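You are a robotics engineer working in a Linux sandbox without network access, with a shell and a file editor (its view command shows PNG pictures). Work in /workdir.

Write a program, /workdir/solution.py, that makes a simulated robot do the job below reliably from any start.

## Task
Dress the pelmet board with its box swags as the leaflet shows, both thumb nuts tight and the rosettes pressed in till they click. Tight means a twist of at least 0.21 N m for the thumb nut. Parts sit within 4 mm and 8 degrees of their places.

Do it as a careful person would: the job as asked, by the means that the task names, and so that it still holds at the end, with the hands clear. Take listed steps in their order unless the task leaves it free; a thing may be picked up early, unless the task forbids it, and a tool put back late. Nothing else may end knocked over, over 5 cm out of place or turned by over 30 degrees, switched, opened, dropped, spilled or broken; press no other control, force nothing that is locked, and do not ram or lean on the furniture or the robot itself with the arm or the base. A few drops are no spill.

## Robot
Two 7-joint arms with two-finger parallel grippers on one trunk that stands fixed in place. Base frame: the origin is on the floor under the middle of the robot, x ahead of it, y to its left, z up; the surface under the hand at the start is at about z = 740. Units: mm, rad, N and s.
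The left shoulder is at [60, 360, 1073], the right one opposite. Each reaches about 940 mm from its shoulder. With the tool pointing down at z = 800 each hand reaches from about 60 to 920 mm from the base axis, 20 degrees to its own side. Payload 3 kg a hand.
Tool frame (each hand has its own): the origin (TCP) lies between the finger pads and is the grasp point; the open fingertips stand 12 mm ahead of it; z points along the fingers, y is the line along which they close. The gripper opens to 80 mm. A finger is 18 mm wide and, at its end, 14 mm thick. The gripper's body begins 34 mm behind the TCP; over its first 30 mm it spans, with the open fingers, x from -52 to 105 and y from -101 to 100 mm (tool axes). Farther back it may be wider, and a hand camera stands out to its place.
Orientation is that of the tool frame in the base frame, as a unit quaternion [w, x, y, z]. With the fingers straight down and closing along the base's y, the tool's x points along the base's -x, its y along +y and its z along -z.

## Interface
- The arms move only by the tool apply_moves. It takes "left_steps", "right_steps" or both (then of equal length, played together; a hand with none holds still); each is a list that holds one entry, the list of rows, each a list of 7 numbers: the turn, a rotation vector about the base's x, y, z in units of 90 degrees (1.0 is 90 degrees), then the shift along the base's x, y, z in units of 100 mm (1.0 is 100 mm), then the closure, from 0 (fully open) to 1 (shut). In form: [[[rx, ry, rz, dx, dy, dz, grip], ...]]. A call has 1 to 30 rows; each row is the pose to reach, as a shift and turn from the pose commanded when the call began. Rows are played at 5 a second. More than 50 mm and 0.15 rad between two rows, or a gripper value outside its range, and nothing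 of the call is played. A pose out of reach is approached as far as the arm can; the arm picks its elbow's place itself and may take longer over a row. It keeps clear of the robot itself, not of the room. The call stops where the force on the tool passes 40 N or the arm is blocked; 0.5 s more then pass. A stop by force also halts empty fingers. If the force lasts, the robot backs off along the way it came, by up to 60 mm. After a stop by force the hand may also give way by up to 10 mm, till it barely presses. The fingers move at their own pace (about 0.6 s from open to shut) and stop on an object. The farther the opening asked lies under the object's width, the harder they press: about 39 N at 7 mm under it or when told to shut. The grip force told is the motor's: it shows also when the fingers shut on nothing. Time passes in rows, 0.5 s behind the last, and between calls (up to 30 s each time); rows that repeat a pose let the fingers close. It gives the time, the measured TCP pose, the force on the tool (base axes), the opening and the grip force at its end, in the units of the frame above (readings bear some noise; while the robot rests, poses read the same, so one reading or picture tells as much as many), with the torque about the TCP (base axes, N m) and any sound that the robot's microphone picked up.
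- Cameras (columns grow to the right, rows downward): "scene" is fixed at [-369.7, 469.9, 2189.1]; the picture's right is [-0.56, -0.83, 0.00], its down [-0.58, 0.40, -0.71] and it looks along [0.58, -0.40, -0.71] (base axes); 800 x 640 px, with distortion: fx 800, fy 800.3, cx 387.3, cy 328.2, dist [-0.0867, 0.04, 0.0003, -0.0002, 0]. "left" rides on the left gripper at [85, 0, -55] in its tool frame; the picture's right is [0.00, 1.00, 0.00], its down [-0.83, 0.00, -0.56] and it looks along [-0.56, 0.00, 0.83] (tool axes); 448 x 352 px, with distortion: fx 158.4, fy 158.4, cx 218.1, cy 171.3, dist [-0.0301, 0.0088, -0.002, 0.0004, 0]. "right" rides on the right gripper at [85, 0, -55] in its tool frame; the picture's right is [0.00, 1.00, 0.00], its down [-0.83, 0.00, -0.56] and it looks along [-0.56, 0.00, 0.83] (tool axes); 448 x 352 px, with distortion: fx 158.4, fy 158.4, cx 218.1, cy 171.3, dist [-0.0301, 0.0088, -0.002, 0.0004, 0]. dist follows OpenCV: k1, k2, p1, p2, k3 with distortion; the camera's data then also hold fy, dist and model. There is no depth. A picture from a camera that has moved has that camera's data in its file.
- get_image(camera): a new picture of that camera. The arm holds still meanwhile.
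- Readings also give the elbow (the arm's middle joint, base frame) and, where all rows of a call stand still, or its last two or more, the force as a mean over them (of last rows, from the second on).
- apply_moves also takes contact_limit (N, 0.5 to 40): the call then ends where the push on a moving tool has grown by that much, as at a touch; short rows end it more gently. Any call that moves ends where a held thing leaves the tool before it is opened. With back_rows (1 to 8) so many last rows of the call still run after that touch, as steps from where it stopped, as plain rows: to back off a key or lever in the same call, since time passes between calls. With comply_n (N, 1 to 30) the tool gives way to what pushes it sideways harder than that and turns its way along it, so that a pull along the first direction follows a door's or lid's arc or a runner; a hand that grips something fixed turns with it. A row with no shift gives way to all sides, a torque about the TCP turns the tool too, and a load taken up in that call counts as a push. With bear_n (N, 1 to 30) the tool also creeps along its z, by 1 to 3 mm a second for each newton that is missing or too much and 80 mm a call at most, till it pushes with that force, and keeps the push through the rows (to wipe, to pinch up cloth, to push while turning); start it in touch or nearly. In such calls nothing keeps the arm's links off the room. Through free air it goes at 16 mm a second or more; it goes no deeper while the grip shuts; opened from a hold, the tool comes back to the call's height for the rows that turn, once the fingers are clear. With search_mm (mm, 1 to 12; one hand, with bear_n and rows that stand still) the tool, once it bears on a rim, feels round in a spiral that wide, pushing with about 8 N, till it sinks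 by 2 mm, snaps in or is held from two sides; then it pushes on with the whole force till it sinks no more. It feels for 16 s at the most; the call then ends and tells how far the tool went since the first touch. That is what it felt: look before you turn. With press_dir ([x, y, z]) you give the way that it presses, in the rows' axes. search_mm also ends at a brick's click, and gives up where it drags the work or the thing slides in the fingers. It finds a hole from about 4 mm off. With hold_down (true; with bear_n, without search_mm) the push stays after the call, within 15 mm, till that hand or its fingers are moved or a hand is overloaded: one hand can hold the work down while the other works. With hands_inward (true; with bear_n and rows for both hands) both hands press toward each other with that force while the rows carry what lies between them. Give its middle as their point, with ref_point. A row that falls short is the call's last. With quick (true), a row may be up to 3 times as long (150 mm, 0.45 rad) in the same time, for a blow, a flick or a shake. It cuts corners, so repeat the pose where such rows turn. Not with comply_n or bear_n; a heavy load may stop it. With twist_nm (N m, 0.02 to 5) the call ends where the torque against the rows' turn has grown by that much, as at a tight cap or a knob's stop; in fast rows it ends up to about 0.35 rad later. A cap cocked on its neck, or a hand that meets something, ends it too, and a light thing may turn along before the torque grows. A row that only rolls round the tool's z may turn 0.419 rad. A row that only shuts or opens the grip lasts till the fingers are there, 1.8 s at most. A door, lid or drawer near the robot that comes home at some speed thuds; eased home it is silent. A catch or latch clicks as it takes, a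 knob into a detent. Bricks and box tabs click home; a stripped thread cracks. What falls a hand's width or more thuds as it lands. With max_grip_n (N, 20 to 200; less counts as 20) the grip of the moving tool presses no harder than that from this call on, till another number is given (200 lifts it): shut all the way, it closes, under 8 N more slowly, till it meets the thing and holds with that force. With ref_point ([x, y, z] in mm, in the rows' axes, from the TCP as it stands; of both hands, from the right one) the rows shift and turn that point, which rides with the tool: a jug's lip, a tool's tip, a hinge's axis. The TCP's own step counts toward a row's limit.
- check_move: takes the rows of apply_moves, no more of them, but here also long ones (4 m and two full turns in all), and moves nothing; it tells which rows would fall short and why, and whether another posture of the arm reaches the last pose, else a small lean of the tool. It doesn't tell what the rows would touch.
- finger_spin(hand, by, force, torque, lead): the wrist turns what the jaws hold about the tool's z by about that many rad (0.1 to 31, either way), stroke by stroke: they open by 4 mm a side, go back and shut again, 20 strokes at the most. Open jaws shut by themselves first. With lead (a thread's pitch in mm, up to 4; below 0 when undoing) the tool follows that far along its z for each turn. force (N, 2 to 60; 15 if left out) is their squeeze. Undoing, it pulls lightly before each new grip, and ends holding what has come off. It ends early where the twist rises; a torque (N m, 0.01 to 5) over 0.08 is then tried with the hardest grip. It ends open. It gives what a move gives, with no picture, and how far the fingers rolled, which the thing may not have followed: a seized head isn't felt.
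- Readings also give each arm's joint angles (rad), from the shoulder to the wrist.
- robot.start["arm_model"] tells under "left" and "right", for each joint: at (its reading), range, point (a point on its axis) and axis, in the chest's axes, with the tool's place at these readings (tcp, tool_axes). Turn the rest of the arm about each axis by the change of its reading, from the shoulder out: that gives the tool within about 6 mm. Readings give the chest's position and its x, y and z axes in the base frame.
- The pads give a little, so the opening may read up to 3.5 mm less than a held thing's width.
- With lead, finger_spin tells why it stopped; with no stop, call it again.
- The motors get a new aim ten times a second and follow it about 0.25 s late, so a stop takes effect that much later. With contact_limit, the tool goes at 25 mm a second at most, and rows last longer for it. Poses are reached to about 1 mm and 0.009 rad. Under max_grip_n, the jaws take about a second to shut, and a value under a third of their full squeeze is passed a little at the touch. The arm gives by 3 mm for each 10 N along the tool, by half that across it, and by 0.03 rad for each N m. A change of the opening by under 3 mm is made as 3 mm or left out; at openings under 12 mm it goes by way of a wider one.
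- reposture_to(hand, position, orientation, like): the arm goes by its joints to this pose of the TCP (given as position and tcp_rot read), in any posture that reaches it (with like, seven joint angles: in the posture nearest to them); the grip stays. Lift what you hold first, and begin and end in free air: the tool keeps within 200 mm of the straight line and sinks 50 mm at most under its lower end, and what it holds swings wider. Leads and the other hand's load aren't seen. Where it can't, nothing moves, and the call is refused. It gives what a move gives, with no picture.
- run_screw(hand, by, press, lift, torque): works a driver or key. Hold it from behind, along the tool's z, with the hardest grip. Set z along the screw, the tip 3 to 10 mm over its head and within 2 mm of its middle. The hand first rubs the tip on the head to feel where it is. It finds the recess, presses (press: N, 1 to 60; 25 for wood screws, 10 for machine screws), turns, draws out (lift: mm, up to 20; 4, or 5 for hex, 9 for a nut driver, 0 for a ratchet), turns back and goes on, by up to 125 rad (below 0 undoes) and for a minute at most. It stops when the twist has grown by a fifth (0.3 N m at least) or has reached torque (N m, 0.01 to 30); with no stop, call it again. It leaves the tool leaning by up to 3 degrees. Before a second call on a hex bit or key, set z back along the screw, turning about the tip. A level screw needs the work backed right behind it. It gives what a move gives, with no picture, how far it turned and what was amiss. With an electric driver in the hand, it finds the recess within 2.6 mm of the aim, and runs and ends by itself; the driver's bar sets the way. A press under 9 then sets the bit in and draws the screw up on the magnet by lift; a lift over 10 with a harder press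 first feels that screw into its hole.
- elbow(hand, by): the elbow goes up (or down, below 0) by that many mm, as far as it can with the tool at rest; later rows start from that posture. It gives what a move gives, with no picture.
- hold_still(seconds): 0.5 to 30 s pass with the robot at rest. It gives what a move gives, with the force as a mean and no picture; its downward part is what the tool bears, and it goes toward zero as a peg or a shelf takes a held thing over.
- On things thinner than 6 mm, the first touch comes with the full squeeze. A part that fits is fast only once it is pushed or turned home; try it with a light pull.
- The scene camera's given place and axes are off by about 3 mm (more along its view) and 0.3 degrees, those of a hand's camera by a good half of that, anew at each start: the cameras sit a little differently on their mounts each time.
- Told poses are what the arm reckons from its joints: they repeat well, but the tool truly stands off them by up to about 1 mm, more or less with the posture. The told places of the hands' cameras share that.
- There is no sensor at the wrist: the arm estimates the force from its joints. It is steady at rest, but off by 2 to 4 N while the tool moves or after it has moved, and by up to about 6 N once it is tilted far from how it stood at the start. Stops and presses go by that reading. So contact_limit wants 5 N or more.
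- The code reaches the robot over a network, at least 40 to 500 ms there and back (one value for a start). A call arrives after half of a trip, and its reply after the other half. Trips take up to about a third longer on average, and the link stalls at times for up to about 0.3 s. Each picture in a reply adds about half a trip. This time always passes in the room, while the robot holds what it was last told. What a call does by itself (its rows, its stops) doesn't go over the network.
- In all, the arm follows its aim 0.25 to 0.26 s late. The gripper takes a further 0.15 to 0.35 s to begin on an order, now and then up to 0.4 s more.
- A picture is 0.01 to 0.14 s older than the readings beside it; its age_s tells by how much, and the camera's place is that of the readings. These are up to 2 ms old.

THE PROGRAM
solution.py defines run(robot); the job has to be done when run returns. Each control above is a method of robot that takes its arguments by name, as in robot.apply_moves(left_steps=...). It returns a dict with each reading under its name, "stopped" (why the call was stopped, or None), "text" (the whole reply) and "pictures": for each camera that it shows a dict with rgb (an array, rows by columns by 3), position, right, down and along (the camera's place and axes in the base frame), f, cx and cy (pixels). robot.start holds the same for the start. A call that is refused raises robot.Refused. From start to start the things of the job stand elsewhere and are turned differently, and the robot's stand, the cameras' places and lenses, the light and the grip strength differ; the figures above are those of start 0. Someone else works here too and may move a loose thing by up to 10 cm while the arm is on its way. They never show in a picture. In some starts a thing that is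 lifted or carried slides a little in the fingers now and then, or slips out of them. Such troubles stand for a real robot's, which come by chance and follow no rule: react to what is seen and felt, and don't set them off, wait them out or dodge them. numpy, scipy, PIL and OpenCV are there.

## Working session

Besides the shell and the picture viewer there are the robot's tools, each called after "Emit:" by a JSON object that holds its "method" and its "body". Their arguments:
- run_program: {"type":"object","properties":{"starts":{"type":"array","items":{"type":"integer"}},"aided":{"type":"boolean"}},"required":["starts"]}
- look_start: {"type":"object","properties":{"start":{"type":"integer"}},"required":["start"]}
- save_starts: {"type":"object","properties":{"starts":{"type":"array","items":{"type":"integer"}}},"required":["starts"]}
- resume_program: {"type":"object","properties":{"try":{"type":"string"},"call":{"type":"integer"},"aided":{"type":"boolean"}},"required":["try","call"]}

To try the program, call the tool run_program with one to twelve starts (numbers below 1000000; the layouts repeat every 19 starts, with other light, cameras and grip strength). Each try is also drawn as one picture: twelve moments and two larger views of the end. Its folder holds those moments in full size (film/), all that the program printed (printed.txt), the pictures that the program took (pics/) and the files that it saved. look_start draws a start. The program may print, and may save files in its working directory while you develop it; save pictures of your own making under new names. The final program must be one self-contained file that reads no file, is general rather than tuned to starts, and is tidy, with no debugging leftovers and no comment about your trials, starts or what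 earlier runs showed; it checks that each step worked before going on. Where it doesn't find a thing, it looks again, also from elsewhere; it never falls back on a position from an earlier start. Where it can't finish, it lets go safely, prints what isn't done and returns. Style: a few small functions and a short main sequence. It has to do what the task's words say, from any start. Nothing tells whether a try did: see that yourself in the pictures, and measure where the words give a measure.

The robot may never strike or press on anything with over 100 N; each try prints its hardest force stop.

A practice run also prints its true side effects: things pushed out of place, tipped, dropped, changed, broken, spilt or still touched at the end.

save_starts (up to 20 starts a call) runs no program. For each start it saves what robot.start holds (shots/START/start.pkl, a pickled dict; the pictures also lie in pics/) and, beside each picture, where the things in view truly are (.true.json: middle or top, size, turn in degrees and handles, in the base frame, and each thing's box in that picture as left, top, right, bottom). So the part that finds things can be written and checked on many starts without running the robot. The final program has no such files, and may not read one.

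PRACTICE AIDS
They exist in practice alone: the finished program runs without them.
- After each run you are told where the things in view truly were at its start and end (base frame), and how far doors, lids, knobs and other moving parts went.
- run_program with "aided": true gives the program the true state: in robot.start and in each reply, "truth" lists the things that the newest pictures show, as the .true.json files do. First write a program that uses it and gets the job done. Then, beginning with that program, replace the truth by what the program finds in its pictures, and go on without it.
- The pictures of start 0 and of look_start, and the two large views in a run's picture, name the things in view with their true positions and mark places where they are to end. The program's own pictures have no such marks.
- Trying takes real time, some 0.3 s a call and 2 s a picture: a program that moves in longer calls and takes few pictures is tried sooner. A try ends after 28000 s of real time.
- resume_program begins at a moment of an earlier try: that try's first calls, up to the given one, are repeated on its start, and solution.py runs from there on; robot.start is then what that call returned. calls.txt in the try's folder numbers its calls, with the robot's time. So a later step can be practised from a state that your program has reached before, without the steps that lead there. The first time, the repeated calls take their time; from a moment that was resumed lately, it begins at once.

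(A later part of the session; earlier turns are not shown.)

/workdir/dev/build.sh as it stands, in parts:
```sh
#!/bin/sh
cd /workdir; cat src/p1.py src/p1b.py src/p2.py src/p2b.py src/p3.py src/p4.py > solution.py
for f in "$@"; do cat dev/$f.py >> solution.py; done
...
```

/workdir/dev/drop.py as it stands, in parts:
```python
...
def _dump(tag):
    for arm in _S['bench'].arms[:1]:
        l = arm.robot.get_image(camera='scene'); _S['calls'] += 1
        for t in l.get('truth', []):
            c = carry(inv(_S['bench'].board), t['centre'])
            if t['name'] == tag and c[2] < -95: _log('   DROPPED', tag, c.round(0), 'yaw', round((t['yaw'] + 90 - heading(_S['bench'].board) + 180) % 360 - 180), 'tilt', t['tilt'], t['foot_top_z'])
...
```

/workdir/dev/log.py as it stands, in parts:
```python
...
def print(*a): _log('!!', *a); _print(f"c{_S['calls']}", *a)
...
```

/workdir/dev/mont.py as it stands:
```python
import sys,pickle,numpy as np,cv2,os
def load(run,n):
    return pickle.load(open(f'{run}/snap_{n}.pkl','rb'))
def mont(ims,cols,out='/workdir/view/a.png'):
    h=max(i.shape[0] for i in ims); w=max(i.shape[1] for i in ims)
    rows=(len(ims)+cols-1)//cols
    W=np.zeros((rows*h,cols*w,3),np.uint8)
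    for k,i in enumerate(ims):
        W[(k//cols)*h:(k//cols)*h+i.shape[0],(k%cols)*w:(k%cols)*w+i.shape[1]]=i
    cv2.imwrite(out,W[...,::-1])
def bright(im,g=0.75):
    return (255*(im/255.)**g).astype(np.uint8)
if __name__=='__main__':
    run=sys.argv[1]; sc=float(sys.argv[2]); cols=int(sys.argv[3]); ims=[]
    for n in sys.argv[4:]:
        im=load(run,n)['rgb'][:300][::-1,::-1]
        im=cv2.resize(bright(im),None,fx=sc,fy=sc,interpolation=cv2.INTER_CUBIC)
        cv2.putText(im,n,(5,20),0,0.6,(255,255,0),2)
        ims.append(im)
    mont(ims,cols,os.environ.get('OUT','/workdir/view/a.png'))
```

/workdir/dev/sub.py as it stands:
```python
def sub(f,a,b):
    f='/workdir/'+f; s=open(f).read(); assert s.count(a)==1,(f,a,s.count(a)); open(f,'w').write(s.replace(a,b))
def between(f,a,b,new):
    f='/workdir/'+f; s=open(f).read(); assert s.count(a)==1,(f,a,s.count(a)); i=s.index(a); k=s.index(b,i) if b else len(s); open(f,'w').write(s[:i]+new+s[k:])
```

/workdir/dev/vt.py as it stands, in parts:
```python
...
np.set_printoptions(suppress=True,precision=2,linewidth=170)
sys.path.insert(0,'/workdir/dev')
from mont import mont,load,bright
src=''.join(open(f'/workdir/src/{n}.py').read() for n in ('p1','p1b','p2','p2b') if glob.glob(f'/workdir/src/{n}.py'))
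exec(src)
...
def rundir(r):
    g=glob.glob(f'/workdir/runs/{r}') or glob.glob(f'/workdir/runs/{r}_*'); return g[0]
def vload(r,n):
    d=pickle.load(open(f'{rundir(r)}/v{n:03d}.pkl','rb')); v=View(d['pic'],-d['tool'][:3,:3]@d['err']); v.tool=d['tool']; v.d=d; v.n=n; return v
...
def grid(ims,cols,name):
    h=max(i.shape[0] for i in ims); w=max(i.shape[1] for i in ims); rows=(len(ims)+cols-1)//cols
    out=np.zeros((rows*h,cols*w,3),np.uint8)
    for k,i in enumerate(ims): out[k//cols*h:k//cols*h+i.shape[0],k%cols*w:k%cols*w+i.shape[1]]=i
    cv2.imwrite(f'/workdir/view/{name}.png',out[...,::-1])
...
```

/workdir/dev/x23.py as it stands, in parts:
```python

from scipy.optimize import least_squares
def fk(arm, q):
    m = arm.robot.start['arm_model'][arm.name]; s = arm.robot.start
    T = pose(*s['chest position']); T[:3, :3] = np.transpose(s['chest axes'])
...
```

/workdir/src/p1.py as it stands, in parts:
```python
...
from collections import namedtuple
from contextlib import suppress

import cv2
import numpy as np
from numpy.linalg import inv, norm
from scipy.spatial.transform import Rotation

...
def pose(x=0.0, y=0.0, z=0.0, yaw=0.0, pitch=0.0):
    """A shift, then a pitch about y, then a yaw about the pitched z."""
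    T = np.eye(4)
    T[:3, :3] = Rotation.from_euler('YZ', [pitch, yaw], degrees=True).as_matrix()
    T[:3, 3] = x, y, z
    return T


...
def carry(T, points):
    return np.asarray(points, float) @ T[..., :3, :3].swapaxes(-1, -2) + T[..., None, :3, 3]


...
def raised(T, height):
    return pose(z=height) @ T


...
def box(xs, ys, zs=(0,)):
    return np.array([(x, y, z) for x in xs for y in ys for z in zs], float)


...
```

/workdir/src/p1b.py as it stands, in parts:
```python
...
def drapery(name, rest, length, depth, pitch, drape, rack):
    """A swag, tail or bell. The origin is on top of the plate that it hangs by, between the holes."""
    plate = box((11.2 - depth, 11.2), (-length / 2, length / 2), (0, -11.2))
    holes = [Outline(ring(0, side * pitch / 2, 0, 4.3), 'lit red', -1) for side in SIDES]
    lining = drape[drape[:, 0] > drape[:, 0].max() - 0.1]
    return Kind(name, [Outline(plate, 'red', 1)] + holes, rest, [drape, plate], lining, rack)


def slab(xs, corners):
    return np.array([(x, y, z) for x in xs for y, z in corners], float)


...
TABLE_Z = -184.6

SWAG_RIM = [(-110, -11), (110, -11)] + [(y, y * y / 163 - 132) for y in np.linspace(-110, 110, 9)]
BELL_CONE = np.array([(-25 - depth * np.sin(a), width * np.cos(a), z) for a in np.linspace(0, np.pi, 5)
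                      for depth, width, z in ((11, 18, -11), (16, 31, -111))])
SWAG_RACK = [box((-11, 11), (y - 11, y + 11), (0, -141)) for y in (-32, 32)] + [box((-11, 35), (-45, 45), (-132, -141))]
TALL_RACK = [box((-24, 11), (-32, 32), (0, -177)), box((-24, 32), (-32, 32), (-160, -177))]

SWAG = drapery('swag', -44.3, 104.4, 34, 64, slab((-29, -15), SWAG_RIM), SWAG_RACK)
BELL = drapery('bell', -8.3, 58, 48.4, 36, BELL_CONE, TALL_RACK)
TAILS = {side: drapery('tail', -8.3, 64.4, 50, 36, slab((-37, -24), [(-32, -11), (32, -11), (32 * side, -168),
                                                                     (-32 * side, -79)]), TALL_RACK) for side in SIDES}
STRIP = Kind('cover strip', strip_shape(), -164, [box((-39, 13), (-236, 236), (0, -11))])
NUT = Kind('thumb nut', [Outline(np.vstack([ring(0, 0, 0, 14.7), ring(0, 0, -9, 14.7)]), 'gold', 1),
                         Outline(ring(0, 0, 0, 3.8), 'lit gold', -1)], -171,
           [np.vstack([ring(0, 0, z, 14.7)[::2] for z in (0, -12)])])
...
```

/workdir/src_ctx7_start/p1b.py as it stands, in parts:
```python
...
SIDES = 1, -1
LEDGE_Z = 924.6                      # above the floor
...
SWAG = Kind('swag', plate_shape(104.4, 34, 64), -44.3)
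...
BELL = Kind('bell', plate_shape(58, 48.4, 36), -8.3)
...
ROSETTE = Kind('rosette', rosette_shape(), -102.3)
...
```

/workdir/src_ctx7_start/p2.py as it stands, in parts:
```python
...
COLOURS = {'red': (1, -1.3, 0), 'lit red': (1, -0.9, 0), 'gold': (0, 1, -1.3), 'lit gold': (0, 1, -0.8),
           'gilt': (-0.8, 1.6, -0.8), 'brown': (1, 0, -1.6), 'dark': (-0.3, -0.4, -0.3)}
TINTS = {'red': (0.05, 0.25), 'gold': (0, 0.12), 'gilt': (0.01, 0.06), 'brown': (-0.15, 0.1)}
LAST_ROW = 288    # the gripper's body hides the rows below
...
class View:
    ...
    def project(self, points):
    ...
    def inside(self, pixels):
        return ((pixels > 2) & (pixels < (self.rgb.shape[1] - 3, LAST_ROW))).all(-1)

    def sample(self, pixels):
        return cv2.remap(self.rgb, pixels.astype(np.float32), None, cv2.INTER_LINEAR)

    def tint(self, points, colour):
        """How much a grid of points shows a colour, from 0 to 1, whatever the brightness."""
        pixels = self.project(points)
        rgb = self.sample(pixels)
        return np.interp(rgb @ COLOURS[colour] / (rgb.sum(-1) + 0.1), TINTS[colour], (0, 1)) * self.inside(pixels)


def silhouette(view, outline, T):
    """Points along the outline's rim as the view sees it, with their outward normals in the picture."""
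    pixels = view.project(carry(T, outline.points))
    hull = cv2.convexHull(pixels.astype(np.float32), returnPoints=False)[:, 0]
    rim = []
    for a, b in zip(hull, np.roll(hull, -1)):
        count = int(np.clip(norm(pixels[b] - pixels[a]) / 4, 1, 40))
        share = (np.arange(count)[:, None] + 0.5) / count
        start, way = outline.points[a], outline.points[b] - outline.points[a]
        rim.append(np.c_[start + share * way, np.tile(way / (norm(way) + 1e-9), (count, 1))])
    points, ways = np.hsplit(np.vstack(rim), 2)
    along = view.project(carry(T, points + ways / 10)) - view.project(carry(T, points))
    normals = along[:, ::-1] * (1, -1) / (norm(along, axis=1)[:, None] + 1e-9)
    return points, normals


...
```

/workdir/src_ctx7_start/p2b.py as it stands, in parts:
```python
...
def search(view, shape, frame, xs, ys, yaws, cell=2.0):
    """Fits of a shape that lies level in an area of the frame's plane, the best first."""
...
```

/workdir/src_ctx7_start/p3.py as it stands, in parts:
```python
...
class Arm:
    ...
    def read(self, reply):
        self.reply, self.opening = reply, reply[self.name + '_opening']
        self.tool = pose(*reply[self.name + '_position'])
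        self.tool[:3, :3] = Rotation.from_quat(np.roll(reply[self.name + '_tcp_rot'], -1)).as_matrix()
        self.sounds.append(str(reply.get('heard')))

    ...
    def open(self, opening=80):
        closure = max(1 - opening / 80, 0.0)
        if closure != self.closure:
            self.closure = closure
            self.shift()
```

```bash
cd /workdir; sed -i "s/c = carry(inv(_S\['bench'\].board), t\['centre'\])/c = carry(inv(_S['bench'].board), t['centre'])[0]/" dev/drop.py
cat > src/p2c.py <<'E'


def blot(canvas, pixels, value=1):
    cv2.fillConvexPoly(canvas, cv2.convexHull(np.int32(16 * pixels)), value, shift=4)


def clues(view, colour, known):
    """For each pixel, 1 where it shows the colour, -1 where it does not, 0 where known solids explain it."""
    explained = np.zeros(view.rgb.shape[:2], np.uint8)
    explained[LAST_ROW:] = 1
    for solid in known:
        blot(explained, view.project(solid))
    return np.float32(2 * tint(view.rgb, colour) - 1) * (1 - cv2.dilate(explained, np.ones((5, 5))))


def tally(view, clue, kind, poses):
    """For each pose of a part, the sum of the clues under its coloured outline, and that outline's area."""
    first, *others = [view.project(carry(poses, solid)) for solid in kind.body]
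    sums = []
    for index, T in enumerate(poses):
        canvas = np.zeros(clue.shape, np.uint8)
        blot(canvas, first[index])
        if kind.lining is not None and inv(view.to_camera @ T)[0, 3] > kind.lining[0, 0]:
            blot(canvas, view.project(carry(T, kind.lining)), 0)
        for pixels in others:
            blot(canvas, pixels[index])
        x, y, width, height = cv2.boundingRect(canvas)
        under = clue[y:y + height, x:x + width][canvas[y:y + height, x:x + width] > 0]
        sums.append((under.sum(), np.count_nonzero(under)))
    return np.array(sums)


def jolt(poses, kind, spread, random):
    """The poses, each shifted and turned at random about the part's middle."""
    middle, steps = np.vstack(kind.body).mean(0), np.tile(np.eye(4), (len(poses), 1, 1))
    size = spread * random.uniform(0.2, 1, (len(poses), 1))
    steps[:, :3, :3] = Rotation.from_rotvec(size * random.normal(size=(len(poses), 3)), degrees=True).as_matrix()
    steps[:, :3, 3] = middle - steps[:, :3, :3] @ middle + 0.7 * size * random.normal(size=(len(poses), 3))
    return poses @ steps


def match(sights, kind, poses, spread=30):
    """Improves guesses at a part's pose by trial, ever finer. Returns the best and how well it fits, up to 1."""
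    def score(poses):
        sunk = (LEDGE_Z + TABLE_Z - 3 - carry(poses, np.vstack(kind.body))[..., 2].min(1)).clip(0)
        sums, areas = sum(tally(view, clue, kind, poses) for view, clue in sights).T
        return sums - areas * sunk / 50, areas

    random, scores = np.random.default_rng(0), score(poses)[0]
    for kept, size in zip(np.geomspace(min(len(poses), 120), 2, 18).astype(int), np.geomspace(spread, 1.5, 18)):
        best = np.argsort(-scores)[:kept]
        trials = jolt(np.repeat(poses[best], 500 // kept, 0), kind, size, random).reshape(kept, -1, 4, 4)
        trials[:, 0] = poses[best]
        scores = score(trials.reshape(-1, 4, 4))[0].reshape(kept, -1)
        poses, scores = trials[np.arange(kept), scores.argmax(1)], scores.max(1)
    best = poses[scores.argmax()]
    return best, scores.max() / (score(best[None])[1][0] + 100)


def guesses(sights, kind, spots):
    """Poses of a part at random turns, around those of the spots that show its colour best."""
    votes = sum(cv2.remap(clue, np.float32(view.project(spots))[:, None], None, cv2.INTER_NEAREST)[:, 0]
                for view, clue in sights)
    poses = np.tile(np.eye(4), (3000, 1, 1))
    poses[:, :3, :3] = Rotation.random(3000, random_state=0).as_matrix()
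    poses[:, :3, 3] = np.resize(spots[np.argsort(-votes)[:150]], (3000, 3)) - poses[:, :3, :3] @ np.vstack(kind.body).mean(0)
    return poses
E
python3 - <<'E'
import sys; sys.path.insert(0,'dev')
from sub import *
between('src/p2.py',"    def tint(self, points, colour):","def silhouette",'''    def tint(self, points, colour):
        pixels = self.project(points)
        return tint(self.sample(pixels), colour) * self.inside(pixels)


def tint(rgb, colour):
    """How much each pixel shows a colour, from 0 to 1, whatever the brightness."""
    return np.interp(rgb @ COLOURS[colour] / (rgb.sum(-1) + 0.1), TINTS[colour], (0, 1))


''')
sub('dev/vt.py',"('p1','p1b','p2','p2b')","('p1','p1b','p2','p2b','p2c')")
E
cat > dev/ft.py <<'E'
import sys,time; sys.path.insert(0,'/workdir/dev')
from vt import *
def fingers(w): return [np.vstack([box((-9,9),(w/2,w/2+14),(12,-8)),box((-12,12),(w/2+25,w/2+58),(-34,))])*(1,s,1) for s in SIDES]
def draw(v,solids,im=None,col=(0,255,0),sc=1.5):
    if im is None: im=cv2.resize((np.clip(v.rgb/1.7,0,1)**0.8*255).astype(np.uint8)[:300],None,fx=sc,fy=sc)
    for s in solids:
        h=cv2.convexHull(np.int32(16*((v.project(s)+.5)*sc-.5))); cv2.polylines(im,[h],True,col,1,cv2.LINE_AA,4)
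    return im
def flip(im,lab):
    im=im[::-1,::-1].copy(); cv2.putText(im,lab,(4,14),0,0.45,(255,255,0),1); return im
def racked(B):
    return {'swagL':(SWAG,B@pose(-141.6,385.3,-44)),'swagR':(SWAG,B@pose(-141.6,-384.7,-44)),'bell':(BELL,B@pose(7.9,411,-8.5)),'tailL':(TAILS[1],B@pose(10.4,310.3,-8.3)),'tailR':(TAILS[-1],B@pose(10.4,-309.6,-8.3)),'ros1':(ROSETTE,B@pose(46.5,-404,-102.3)),'ros2':(ROSETTE,B@pose(46.5,-476,-102.3))}
def hung(B):
    return {'swagL':(SWAG,B@pose(0,114,11)),'swagR':(SWAG,B@pose(0,-114,11)),'bell':(BELL,B@pose(0,0,11)),'tailL':(TAILS[1],B@pose(0,202,11)),'tailR':(TAILS[-1],B@pose(0,-202,11))}
E
python3 - <<'E'
import sys; sys.path.insert(0,'dev')
from ft import *
ims=[]
for n in (7,24,19,14,22,5):
    v=vload('041_start9',n); B=v.d['board']; R=racked(B)
    im=draw(v,[carry(T,s) for k,T in R.values() for s in k.body],sc=1.8)
    im=draw(v,[carry(T,s) for k,T in R.values() for s in k.rack]+[carry(B,s) for s in FIXTURES[1:]],im,(0,128,255),sc=1.8)
    im=draw(v,[carry(v.tool,s) for s in fingers(80)],im,(255,0,255),sc=1.8)
    ims.append(flip(im,f'v{n}'))
grid(ims,2,'a')
E
```

```text
(no output)
```

View /workdir/view/a.png

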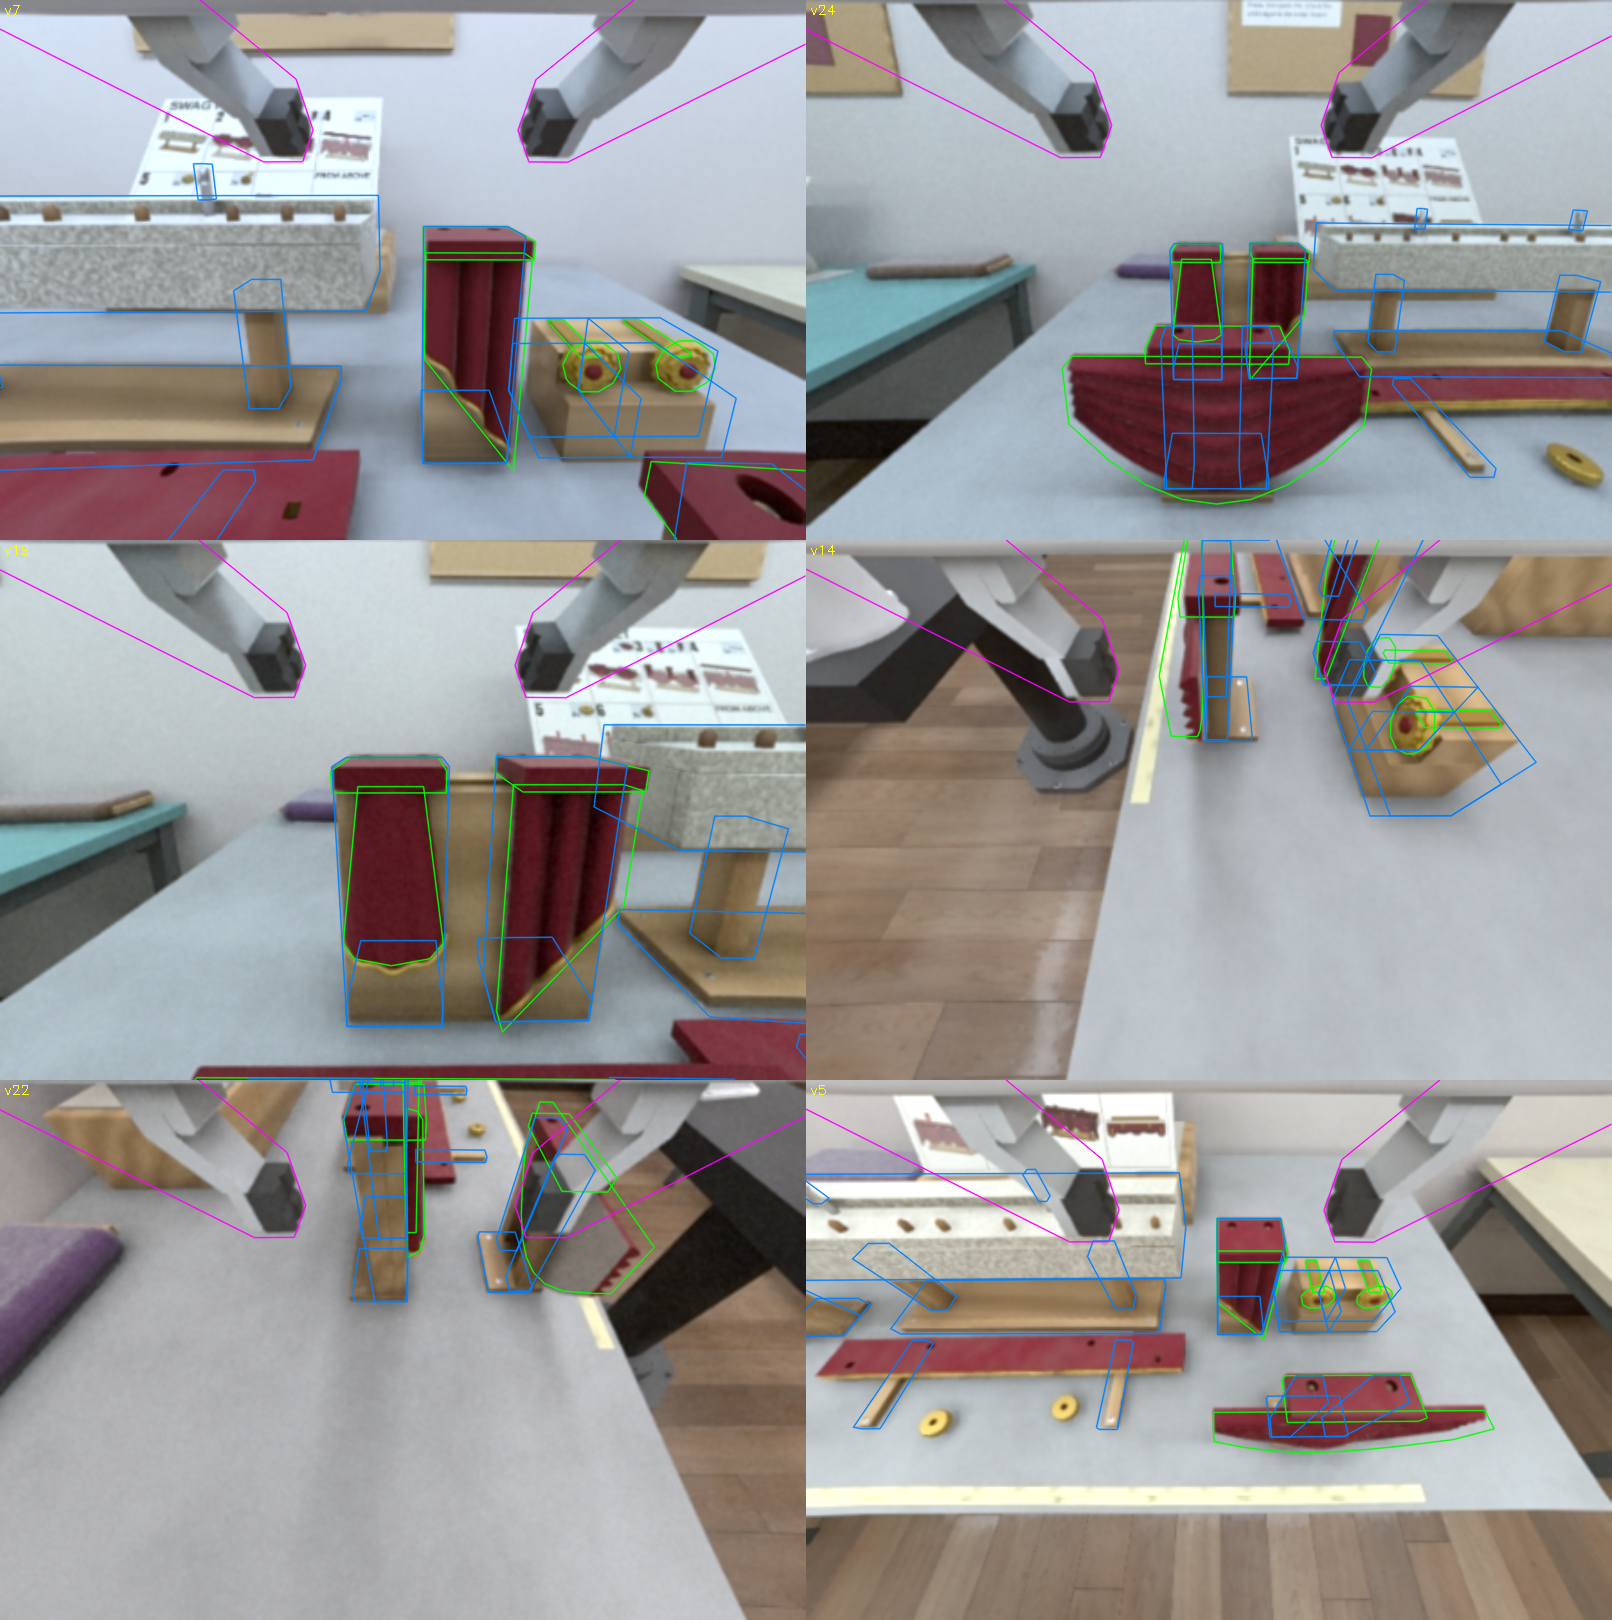

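```bash
cd /workdir; cat > dev/cal_body.py <<'E'
import sys; sys.path.insert(0,'/workdir/dev')
from ft import *
from scipy.optimize import minimize
def fingers(w): return [np.vstack([box((-9,9),(w/2,w/2+13),(12,-6)),box((-10,10),(w/2+14,w/2+36),(-34,))])*(1,s,1) for s in SIDES]
V=[vload('041_start9',n) for n in range(5,25)]; B=V[0].d['board']; R=racked(B)
strip=carry(B@pose(-39,3,-164,yaw=1),box((-45,18),(-242,242),(3,-12)))
def run(names,make,p0):
    S=[]
    for nm in names:
        k,T=R[nm]
        for v in V:
            c=inv(v.to_camera)[:3,3]
            if norm(c-T[:3,3])<290 and v.inside(v.project(carry(T,k.body[0].mean(0))))[0]:
                known=[carry(U,s) for n2,(k2,U) in R.items() if n2!=nm and k2 is not ROSETTE for s in k2.body]+[strip]+[carry(v.tool,s) for s in fingers(80)]
                if (inv(T)@inv(v.to_camera))[0,3]>-10: known+=[carry(T,s) for s in k.rack]
                S.append((nm,v,clues(v,'red',known),T))
    f=lambda p:-sum(tally(v,c,make(p,nm),T[None])[0,0] for nm,v,c,T in S)
    p=np.array(p0,float); best=f(p)
    for step in (3,2,1,1,.5):
        for rep in range(2):
            for i in range(len(p)):
                for d in (step,-step):
                    q=p.copy(); q[i]+=d; s=f(q)
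                    if s<best: p,best=q,s
    print(names,[(nm,v.n) for nm,v,_,_ in S],p,-f(np.array(p0,float)),-best,sum(tally(v,c,make(p,nm),T[None])[0,1] for nm,v,c,T in S))
def swag(p,nm):
    xf,xb,w,ze,zb,zt,bulge=p
    rim=[(-w,zt),(w,zt)]+[(y,zb+(ze-zb)*(y/w)**2) for y in np.linspace(-w,w,9)]
    return drapery('swag',0,104.4,34,64,np.vstack([slab((xf,xb),rim),[(bulge,0,-60),(bulge,0,-115)]]),[])
def tail(p,nm):
    xf,xb,w,zi,zo=p; s=1 if nm=='tailL' else -1
    return drapery('tail',0,64.4,50,36,slab((xf,xb),[(-w,-11),(w,-11),(w*s,zo),(-w*s,zi)]),[])
def bell(p,nm):
    xb,d0,w0,d1,w1,z1=p
    return drapery('bell',0,58,48.4,36,np.array([(xb-d*np.sin(a),w*np.cos(a),z) for a in np.linspace(0,np.pi,5) for d,w,z in ((d0,w0,-11),(d1,w1,z1))]),[])
run(['swagL','swagR'],swag,[-24,-14,110,-58,-128,-11,-27])
run(['tailL','tailR'],tail,[-37,-24,32,-79,-168])
run(['bell'],bell,[-25,11,18,16,31,-111])
E
time python3 dev/cal_body.py
```

```text
['swagL', 'swagR'] [('swagL', 18), ('swagL', 21), ('swagL', 22), ('swagL', 24), ('swagR', 5), ('swagR', 11), ('swagR', 14), ('swagR', 15)] [ -19.  -13.  109.  -58. -130.  -13.  -25.] 25898.04083251953 29245.45461845398 33799.0
['tailL', 'tailR'] [('tailL', 19), ('tailL', 20), ('tailR', 6), ('tailR', 7), ('tailR', 8), ('tailR', 10)] [ -31.   -26.5   29.   -81.  -160. ] 23658.864013671875 30108.974853515625 38175.0
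['bell'] [('bell', 19), ('bell', 20), ('bell', 21), ('bell', 22), ('bell', 23)] [ -24.     1.    19.5   17.    30.  -111. ] 13420.28091430664 13521.377807617188 16326.0
real	0m0.943s
user	0m1.066s
sys	0m0.068s
```

```bash
cd /workdir; python3 - <<'E'
import sys; sys.path.insert(0,'dev')
from sub import *
sub('src/p1b.py',"SWAG_RIM = [(-110, -11), (110, -11)] + [(y, y * y / 163 - 132) for y in np.linspace(-110, 110, 9)]","SWAG_RIM = [(-109, -12), (109, -12)] + [(y, y * y / 165 - 130) for y in np.linspace(-109, 109, 9)]")
sub('src/p1b.py',"((11, 18, -11), (16, 31, -111))","((9, 19, -11), (16, 30, -111))")
sub('src/p1b.py',"(-25 - depth * np.sin(a)","(-24 - depth * np.sin(a)")
sub('src/p1b.py',"slab((-29, -15), SWAG_RIM)","slab((-22, -13), SWAG_RIM)")
between('src/p1b.py',"TAILS = {","STRIP = Kind",'''TAILS = {side: drapery('tail', -8.3, 64.4, 50, 36, slab((-33, -25), TAIL_RIM * (side, 1)), TALL_RACK) for side in SIDES}
''')
sub('src/p1b.py',"BELL_CONE = ","TAIL_RIM = np.array([(-30, -11), (30, -11), (30, -162), (-30, -80)])\nBELL_CONE = ")
sub('dev/ft.py',"box((-9,9),(w/2,w/2+14),(12,-8)),box((-12,12),(w/2+25,w/2+58),(-34,))","box((-9,9),(w/2,w/2+13),(12,-6)),box((-10,10),(w/2+14,w/2+36),(-34,))")
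E
cat > dev/ft1.py <<'E'
import sys,re; sys.path.insert(0,'/workdir/dev')
from ft import *
def views_of(r,last=10):
    n=len(glob.glob(rundir(r)+'/v*.pkl')); return [vload(r,k) for k in range(n-last+1,n+1)]
def one(r,name,y,inplace,V):
    B=V[0].d['board']; R=racked(B); H=hung(B); kind=R[name][0]
    known=[carry(T,s) for nm in inplace for k,T in [(H if nm[0]=='+' else R)[nm.lstrip('+')]] for s in k.body]
    v=min(V,key=lambda v:norm((inv(B)@v.tool)[:2,3]-(-130,0)))
    st=search(v,STRIP.shape,raised(B,STRIP.rest),(-260,-25),(-300,300),np.arange(-10,11,2))[0]
    known+=[carry(st.pose,STRIP.body[0])]
    W=sorted(V,key=lambda v:abs((inv(B)@v.tool)[1,3]-y))[:4]
    sights=[(v,clues(v,'red',known+[carry(v.tool,s) for s in fingers(80)])) for v in W]
    spots=carry(B,box(np.arange(-240,60,10),np.arange(y-200,y+200,10),np.arange(TABLE_Z,30,10)))
    t=time.time(); T,q=match(sights,kind,guesses(sights,kind,spots))
    L=inv(B)@T; c=carry(L,(np.vstack(kind.body).min(0)+np.vstack(kind.body).max(0))/2)[0]
    print(r,name,'q %.2f'%q,'centre',c.round(0),'tilt %.0f'%np.degrees(np.arccos(L[2,2])),'low %.0f'%(carry(L,np.vstack(kind.body))[:,2].min()-TABLE_Z),'%.1fs'%(time.time()-t),flush=True)
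    v=min(W,key=lambda v:norm((inv(B)@v.tool)[:3,3]-c-(-130,0,250)))
    im=draw(v,[carry(T,s) for s in kind.body],sc=2); u,w=(v.project(carry(B,c))[0]*2).astype(int)
    im=np.pad(im,((150,150),(150,150),(0,0)))[w+30:w+270,u:u+300]
    return flip(im,f'{r[-2:]} {name} {q:.2f}')
if __name__=='__main__':
    ims=[]
    for s in sys.argv[1:]:
        r=f'040_start{s}'; V=views_of(r)
        for l in open(rundir(r)+'/log.txt'):
            if 'DROPPED' in l:
                print('   ',l.strip()[:90]); c=np.array(re.search(r'\[(.*?)\]',l).group(1).split(),float)
                name='bell' if 'bell' in l else 'tailL' if c[1]>0 else 'tailR'
                ims.append(one(r,name,c[1],['+swagL','+swagR'],V))
    grid(ims,5,'a')
E
python3 dev/ft1.py 0 1 2 3 5 6 9 13
```

```text
    DROPPED fabric bell [ -52.    1. -125.] yaw 0 tilt 1 [739.0, 859.0]
040_start0 bell q 0.84 centre [ -50.    1. -125.] tilt 1 low 4 2.4s
    DROPPED pleated tail [ -49.  170. -135.] yaw 176 tilt 102 [740.0, 838.0]
040_start0 tailL q 0.50 centre [-55. -76. -99.] tilt 80 low 70 2.6s
    DROPPED pleated tail [ -33. -226. -153.] yaw 30 tilt 81 [726.0, 816.0]
040_start0 tailR q 0.60 centre [-14.  16. -90.] tilt 100 low 55 2.8s
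    DROPPED fabric bell [ -71.  186. -138.] yaw -5 tilt 27 [716.0, 857.0]
040_start1 bell q 0.78 centre [ -69.  184. -139.] tilt 32 low -3 2.3s
    DROPPED pleated tail [-130.  261. -132.] yaw 56 tilt 100 [746.0, 839.0]
040_start1 tailL q 0.73 centre [ -98.  174. -133.] tilt 64 low -3 2.5s
    DROPPED pleated tail [ -61. -121. -153.] yaw 43 tilt 90 [740.0, 804.0]
040_start1 tailR q 0.56 centre [ -63. -119. -151.] tilt 91 low -3 3.0s
    DROPPED fabric bell [ -55.   -3. -128.] yaw 0 tilt 6 [735.0, 859.0]
040_start2 bell q 0.86 centre [ -56.   -2. -127.] tilt 6 low 4 2.4s
    DROPPED pleated tail [ -59.  317. -160.] yaw 46 tilt 90 [740.0, 790.0]
040_start2 tailL q 0.34 centre [-80.   8. -28.] tilt 89 low 118 2.9s
    DROPPED pleated tail [ -46. -229. -155.] yaw 28 tilt 81 [724.0, 817.0]
040_start2 tailR q 0.75 centre [ -45. -224. -157.] tilt 82 low -3 2.6s
    DROPPED fabric bell [-167.  290. -162.] yaw 26 tilt 92 [735.0, 793.0]
040_start3 bell q 0.88 centre [ -9. 313. -63.] tilt 7 low 64 2.4s
    DROPPED fabric bell [-100.  271. -177.] yaw -3 tilt 69 [702.0, 794.0]
040_start5 bell q 0.69 centre [-100.  270. -174.] tilt 66 low -3 2.4s
    DROPPED pleated tail [ -50.  108. -153.] yaw -40 tilt 90 [740.0, 804.0]
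040_start5 tailL q 0.50 centre [ -76.  269. -179.] tilt 69 low -3 2.9s
    DROPPED pleated tail [ -58. -234. -154.] yaw 1 tilt 82 [727.0, 815.0]
040_start5 tailR q 0.62 centre [ -59. -234. -151.] tilt 75 low 2 3.2s
    DROPPED fabric bell [ -62.  240. -161.] yaw 143 tilt 92 [735.0, 793.0]
040_start6 bell q 0.73 centre [ -55.  241. -140.] tilt 91 low 6 2.4s
    DROPPED pleated tail [ -43.  265. -143.] yaw -114 tilt 92 [740.0, 825.0]
040_start6 tailL q 0.73 centre [ -40.  261. -140.] tilt 90 low 10 2.6s
    DROPPED pleated tail [ -68.  -56. -100.] yaw -124 tilt 180 [740.0, 911.0]
040_start6 tailR q 0.35 centre [ -79.  -55. -107.] tilt 179 low -4 3.5s
    DROPPED fabric bell [ -52.   -5. -126.] yaw 0 tilt 4 [736.0, 860.0]
040_start9 bell q 0.68 centre [ -79.  -41. -105.] tilt 44 low 25 2.4s
    DROPPED pleated tail [ -66.  114. -152.] yaw -30 tilt 90 [740.0, 804.0]
040_start9 tailL q 0.55 centre [ -78.   19. -125.] tilt 38 low 14 2.5s
    DROPPED pleated tail [-58. -70. -99.] yaw -169 tilt 180 [740.0, 911.0]
040_start9 tailR q 0.57 centre [ -78.  -48. -119.] tilt 39 low 22 2.4s
    DROPPED fabric bell [ -91.  353. -121.] yaw -9 tilt 18 [735.0, 873.0]
040_start13 bell q 0.64 centre [ -72.  200. -147.] tilt 79 low -3 2.7s
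    DROPPED pleated tail [ -63.  225. -154.] yaw -20 tilt 81 [725.0, 817.0]
040_start13 tailL q 0.60 centre [ -64.  223. -153.] tilt 83 low -1 3.1s
    DROPPED pleated tail [ -27. -240. -163.] yaw 62 tilt 77 [704.0, 820.0]
040_start13 tailR q 0.82 centre [ -23. -235. -163.] tilt 78 low -3 2.5s
```

View /workdir/view/a.png

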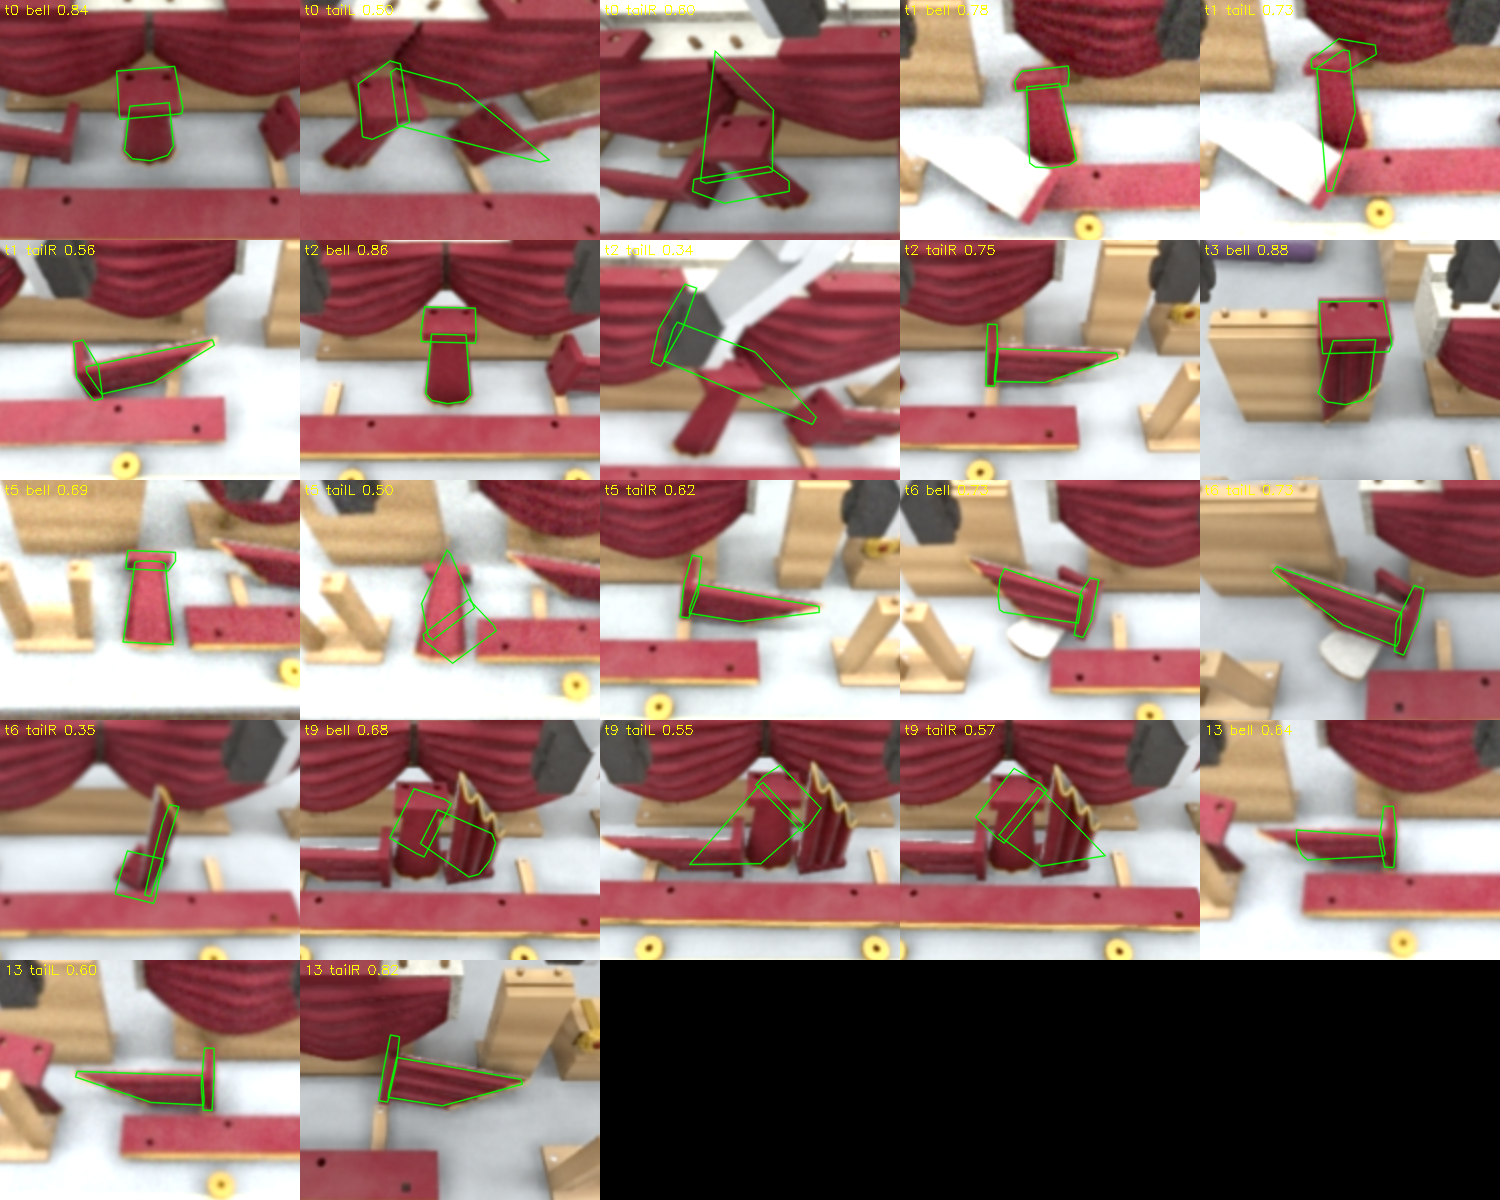

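```bash
cd /workdir
cat > src/p2d.py <<'E'


# ---------------------------------------------------------------- grips and collisions

Grip = namedtuple('Grip', 'arm tool width')    # tool: its pose in the part's frame


def fingers(opening):
    finger = FINGER + np.multiply.outer(opening / 2, (0, 1, 0))[..., None, :]
    return [finger, finger * (1, -1, 1)]


def hand(width):
    """The solids that a hand sweeps as it comes in to grip something that wide."""
    solids = fingers(np.minimum(width + PLAY, 80)) + PALM
    return [np.concatenate([solid, solid - (0, 0, WAY_IN)], -2) for solid in solids]


def facings(solid):
    normals = ConvexHull(solid.reshape(-1, *solid.shape[-2:])[0]).equations[:, :3]
    return np.unique((normals * np.sign(normals @ (1, 2.3, 4.7))[:, None]).round(3), axis=0)


def clearance(solids, poses, obstacles):
    """For each pose of the solids, how far they keep from the obstacles, up to 15 mm; 0 where they touch."""
    least = np.full(len(poses), 15.0)
    for solid in solids:
        corners, own = carry(poses, solid), facings(solid) @ poses[:, :3, :3].swapaxes(1, 2)
        for obstacle in obstacles:
            apart = np.maximum(corners.min(1) - obstacle.max(0), obstacle.min(0) - corners.max(1)).max(1)
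            near = np.flatnonzero((apart < least) & (least > 0))
            if len(near):
                other = np.tile(facings(obstacle), (len(near), 1, 1))
                crossed = np.cross(own[near, :, None], other[:, None]).reshape(len(near), -1, 3)
                ways = np.concatenate([own[near], other, crossed], 1).swapaxes(1, 2)
                ways /= norm(ways, axis=1, keepdims=True) + 1e-9
                a, b = corners[near] @ ways, obstacle @ ways
                least[near] = np.minimum(least[near], np.maximum(a.min(1) - b.max(1), b.min(1) - a.max(1)).max(1))
    return least.clip(0)


def pinches(solid):
    """Tool poses and widths for gripping a solid between two faces, coming from all round."""
    low, size, planes = solid.min(0), np.ptp(solid, axis=0), ConvexHull(solid).equations
    for axis in np.flatnonzero(size < 68):
        closing = np.eye(3)[axis]
        counts = np.where(closing, 1, np.maximum(size // 16, 1))
        between = box(*np.outer(np.where(closing, size / 2 - 1, np.minimum(size / 2 - 1, 6)), SIDES))
        for spot in low + box(*[(np.arange(count) + 0.5) / count for count in counts]) * size:
            if np.max((spot + between) @ planes[:, :3].T + planes[:, 3]) < 4:
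                for side, angle in product(SIDES, range(0, 360, 18)):
                    tool = pose(*spot)
                    tool[:3, :3] = np.roll(np.diag([side, side, 1]), axis - 1, 0)
                    yield tool @ pose(pitch=angle), size[axis]


def any_grips(kind):
    """All tool poses and widths with which a hand can grip a part without running into it."""
    tools, widths = map(np.array, zip(*[pinch for solid in kind.body for pinch in pinches(solid)]))
    free = clearance(hand(widths), tools, kind.body) > 5
    return tools[free], widths[free]
E
python3 - <<'E'
import sys; sys.path.insert(0,'dev')
from sub import *
sub('src/p1.py',"from contextlib import suppress\n","from contextlib import suppress\nfrom itertools import product\n")
sub('src/p1.py',"from scipy.spatial.transform","from scipy.optimize import least_squares\nfrom scipy.spatial import ConvexHull\nfrom scipy.spatial.transform")
s=open('src/p1b.py').read()
s+='''FINGER = np.vstack([box((-9, 9), (0, 14), (12, -6)), box((-9, 9), (14, 36), [-34])])
PALM = [box((-26, 26), (-101, 101), (-34, -105)), box((-54, 0), (-18, 18), (-40, -80)),
        box((62, 105), (-22, 22), (-38, -80)), box((0, 90), (-22, 22), (-70, -130)),
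        box((-48, 48), (-48, 48), (-105, -220)), box((-75, 0), (-75, 0), (-108, -150))]
PLAY = 18      # the fingers come in so much wider than the part
WAY_IN = 45    # and from so far off
'''
open('src/p1b.py','w').write(s)
sub('dev/vt.py',"'p2c')","'p2c','p2d')")
E
sed -i '/^def fingers/d' dev/ft.py; sed -i 's/src\/p2b.py/src\/p2b.py src\/p2c.py src\/p2d.py/' dev/build.sh
python3 - <<'E'
import sys,time; sys.path.insert(0,'dev')
from ft import *
for k in (TAILS[1],BELL,SWAG,STRIP,NUT,ROSETTE):
    t=time.time(); T,w=any_grips(k); print(k.name,len(T),'%.1fs'%(time.time()-t),set(np.linalg.det(T).round(2)))
    for ww in np.unique(w): print('   w %.1f'%ww,(w==ww).sum(),np.unique(T[w==ww][:,:3,3].round(0),axis=0).astype(int).tolist()[:14])
E
```

```text
tail 310 0.1s {np.float64(1.0)}
   w 8.0 89 [[-29, -20, -70], [-29, -20, -53], [-29, -20, -36], [-29, 0, -103], [-29, 0, -86], [-29, 20, -137], [-29, 20, -120], [-29, 20, -103], [-29, 20, -86], [-29, 20, -70], [-29, 20, -53], [-29, 20, -36]]
   w 11.2 60 [[3, -24, -6], [3, -8, -6], [3, 8, -6], [3, 24, -6]]
   w 50.0 65 [[-14, -24, -6], [-14, -8, -6], [-14, 8, -6], [-14, 24, -6]]
   w 60.0 34 [[-29, 0, -70], [-29, 0, -53], [-29, 0, -36], [-29, 0, -19]]
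   w 64.4 62 [[-30, 0, -6], [-14, 0, -6], [3, 0, -6]]
bell 168 0.1s {np.float64(1.0)}
   w 11.2 46 [[3, -19, -6], [3, 0, -6], [3, 19, -6]]
   w 16.0 12 [[-32, 0, -103], [-32, 0, -86]]
   w 48.4 48 [[-13, -19, -6], [-13, 0, -6], [-13, 19, -6]]
   w 58.0 62 [[-29, 0, -6], [-13, 0, -6], [3, 0, -6]]
swag 308 0.3s {np.float64(1.0)}
   w 9.0 266 [[-18, -101, -54], [-18, -101, -37], [-18, -101, -20], [-18, -84, -71], [-18, -84, -54], [-18, -84, -37], [-18, -84, -20], [-18, -67, -88], [-18, -67, -71], [-18, -67, -20], [-18, -50, -105], [-18, -50, -88], [-18, -34, -105], [-18, -17, -122]]
   w 34.0 42 [[-6, -44, -6], [-6, -26, -6], [-6, -9, -6], [-6, 9, -6], [-6, 26, -6], [-6, 44, -6]]
cover strip 804 0.2s {np.float64(1.0)}
   w 11.0 480 [[-30, -228, -6], [-30, -212, -6], [-30, -195, -6], [-30, -179, -6], [-30, -163, -6], [-30, -146, -6], [-30, -130, -6], [-30, -114, -6], [-30, -98, -6], [-30, -81, -6], [-30, -65, -6], [-30, -49, -6], [-30, -33, -6], [-30, -16, -6]]
   w 52.0 324 [[-13, -228, -6], [-13, -212, -6], [-13, -195, -6], [-13, -179, -6], [-13, -163, -6], [-13, -146, -6], [-13, -130, -6], [-13, -114, -6], [-13, -98, -6], [-13, -81, -6], [-13, -65, -6], [-13, -49, -6], [-13, -33, -6], [-13, -16, -6]]
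thumb nut 120 0.0s {np.float64(1.0)}
   w 12.0 40 [[0, 0, -6]]
   w 28.0 40 [[0, 0, -6]]
   w 29.4 40 [[0, 0, -6]]
rosette 115 0.0s {np.float64(1.0)}
   w 3.0 46 [[-19, 0, -2], [-1, 0, -2]]
   w 5.0 20 [[-49, -10, -18], [-49, 10, -18]]
   w 13.8 49 [[-19, 0, -2], [-1, 0, -2]]
```

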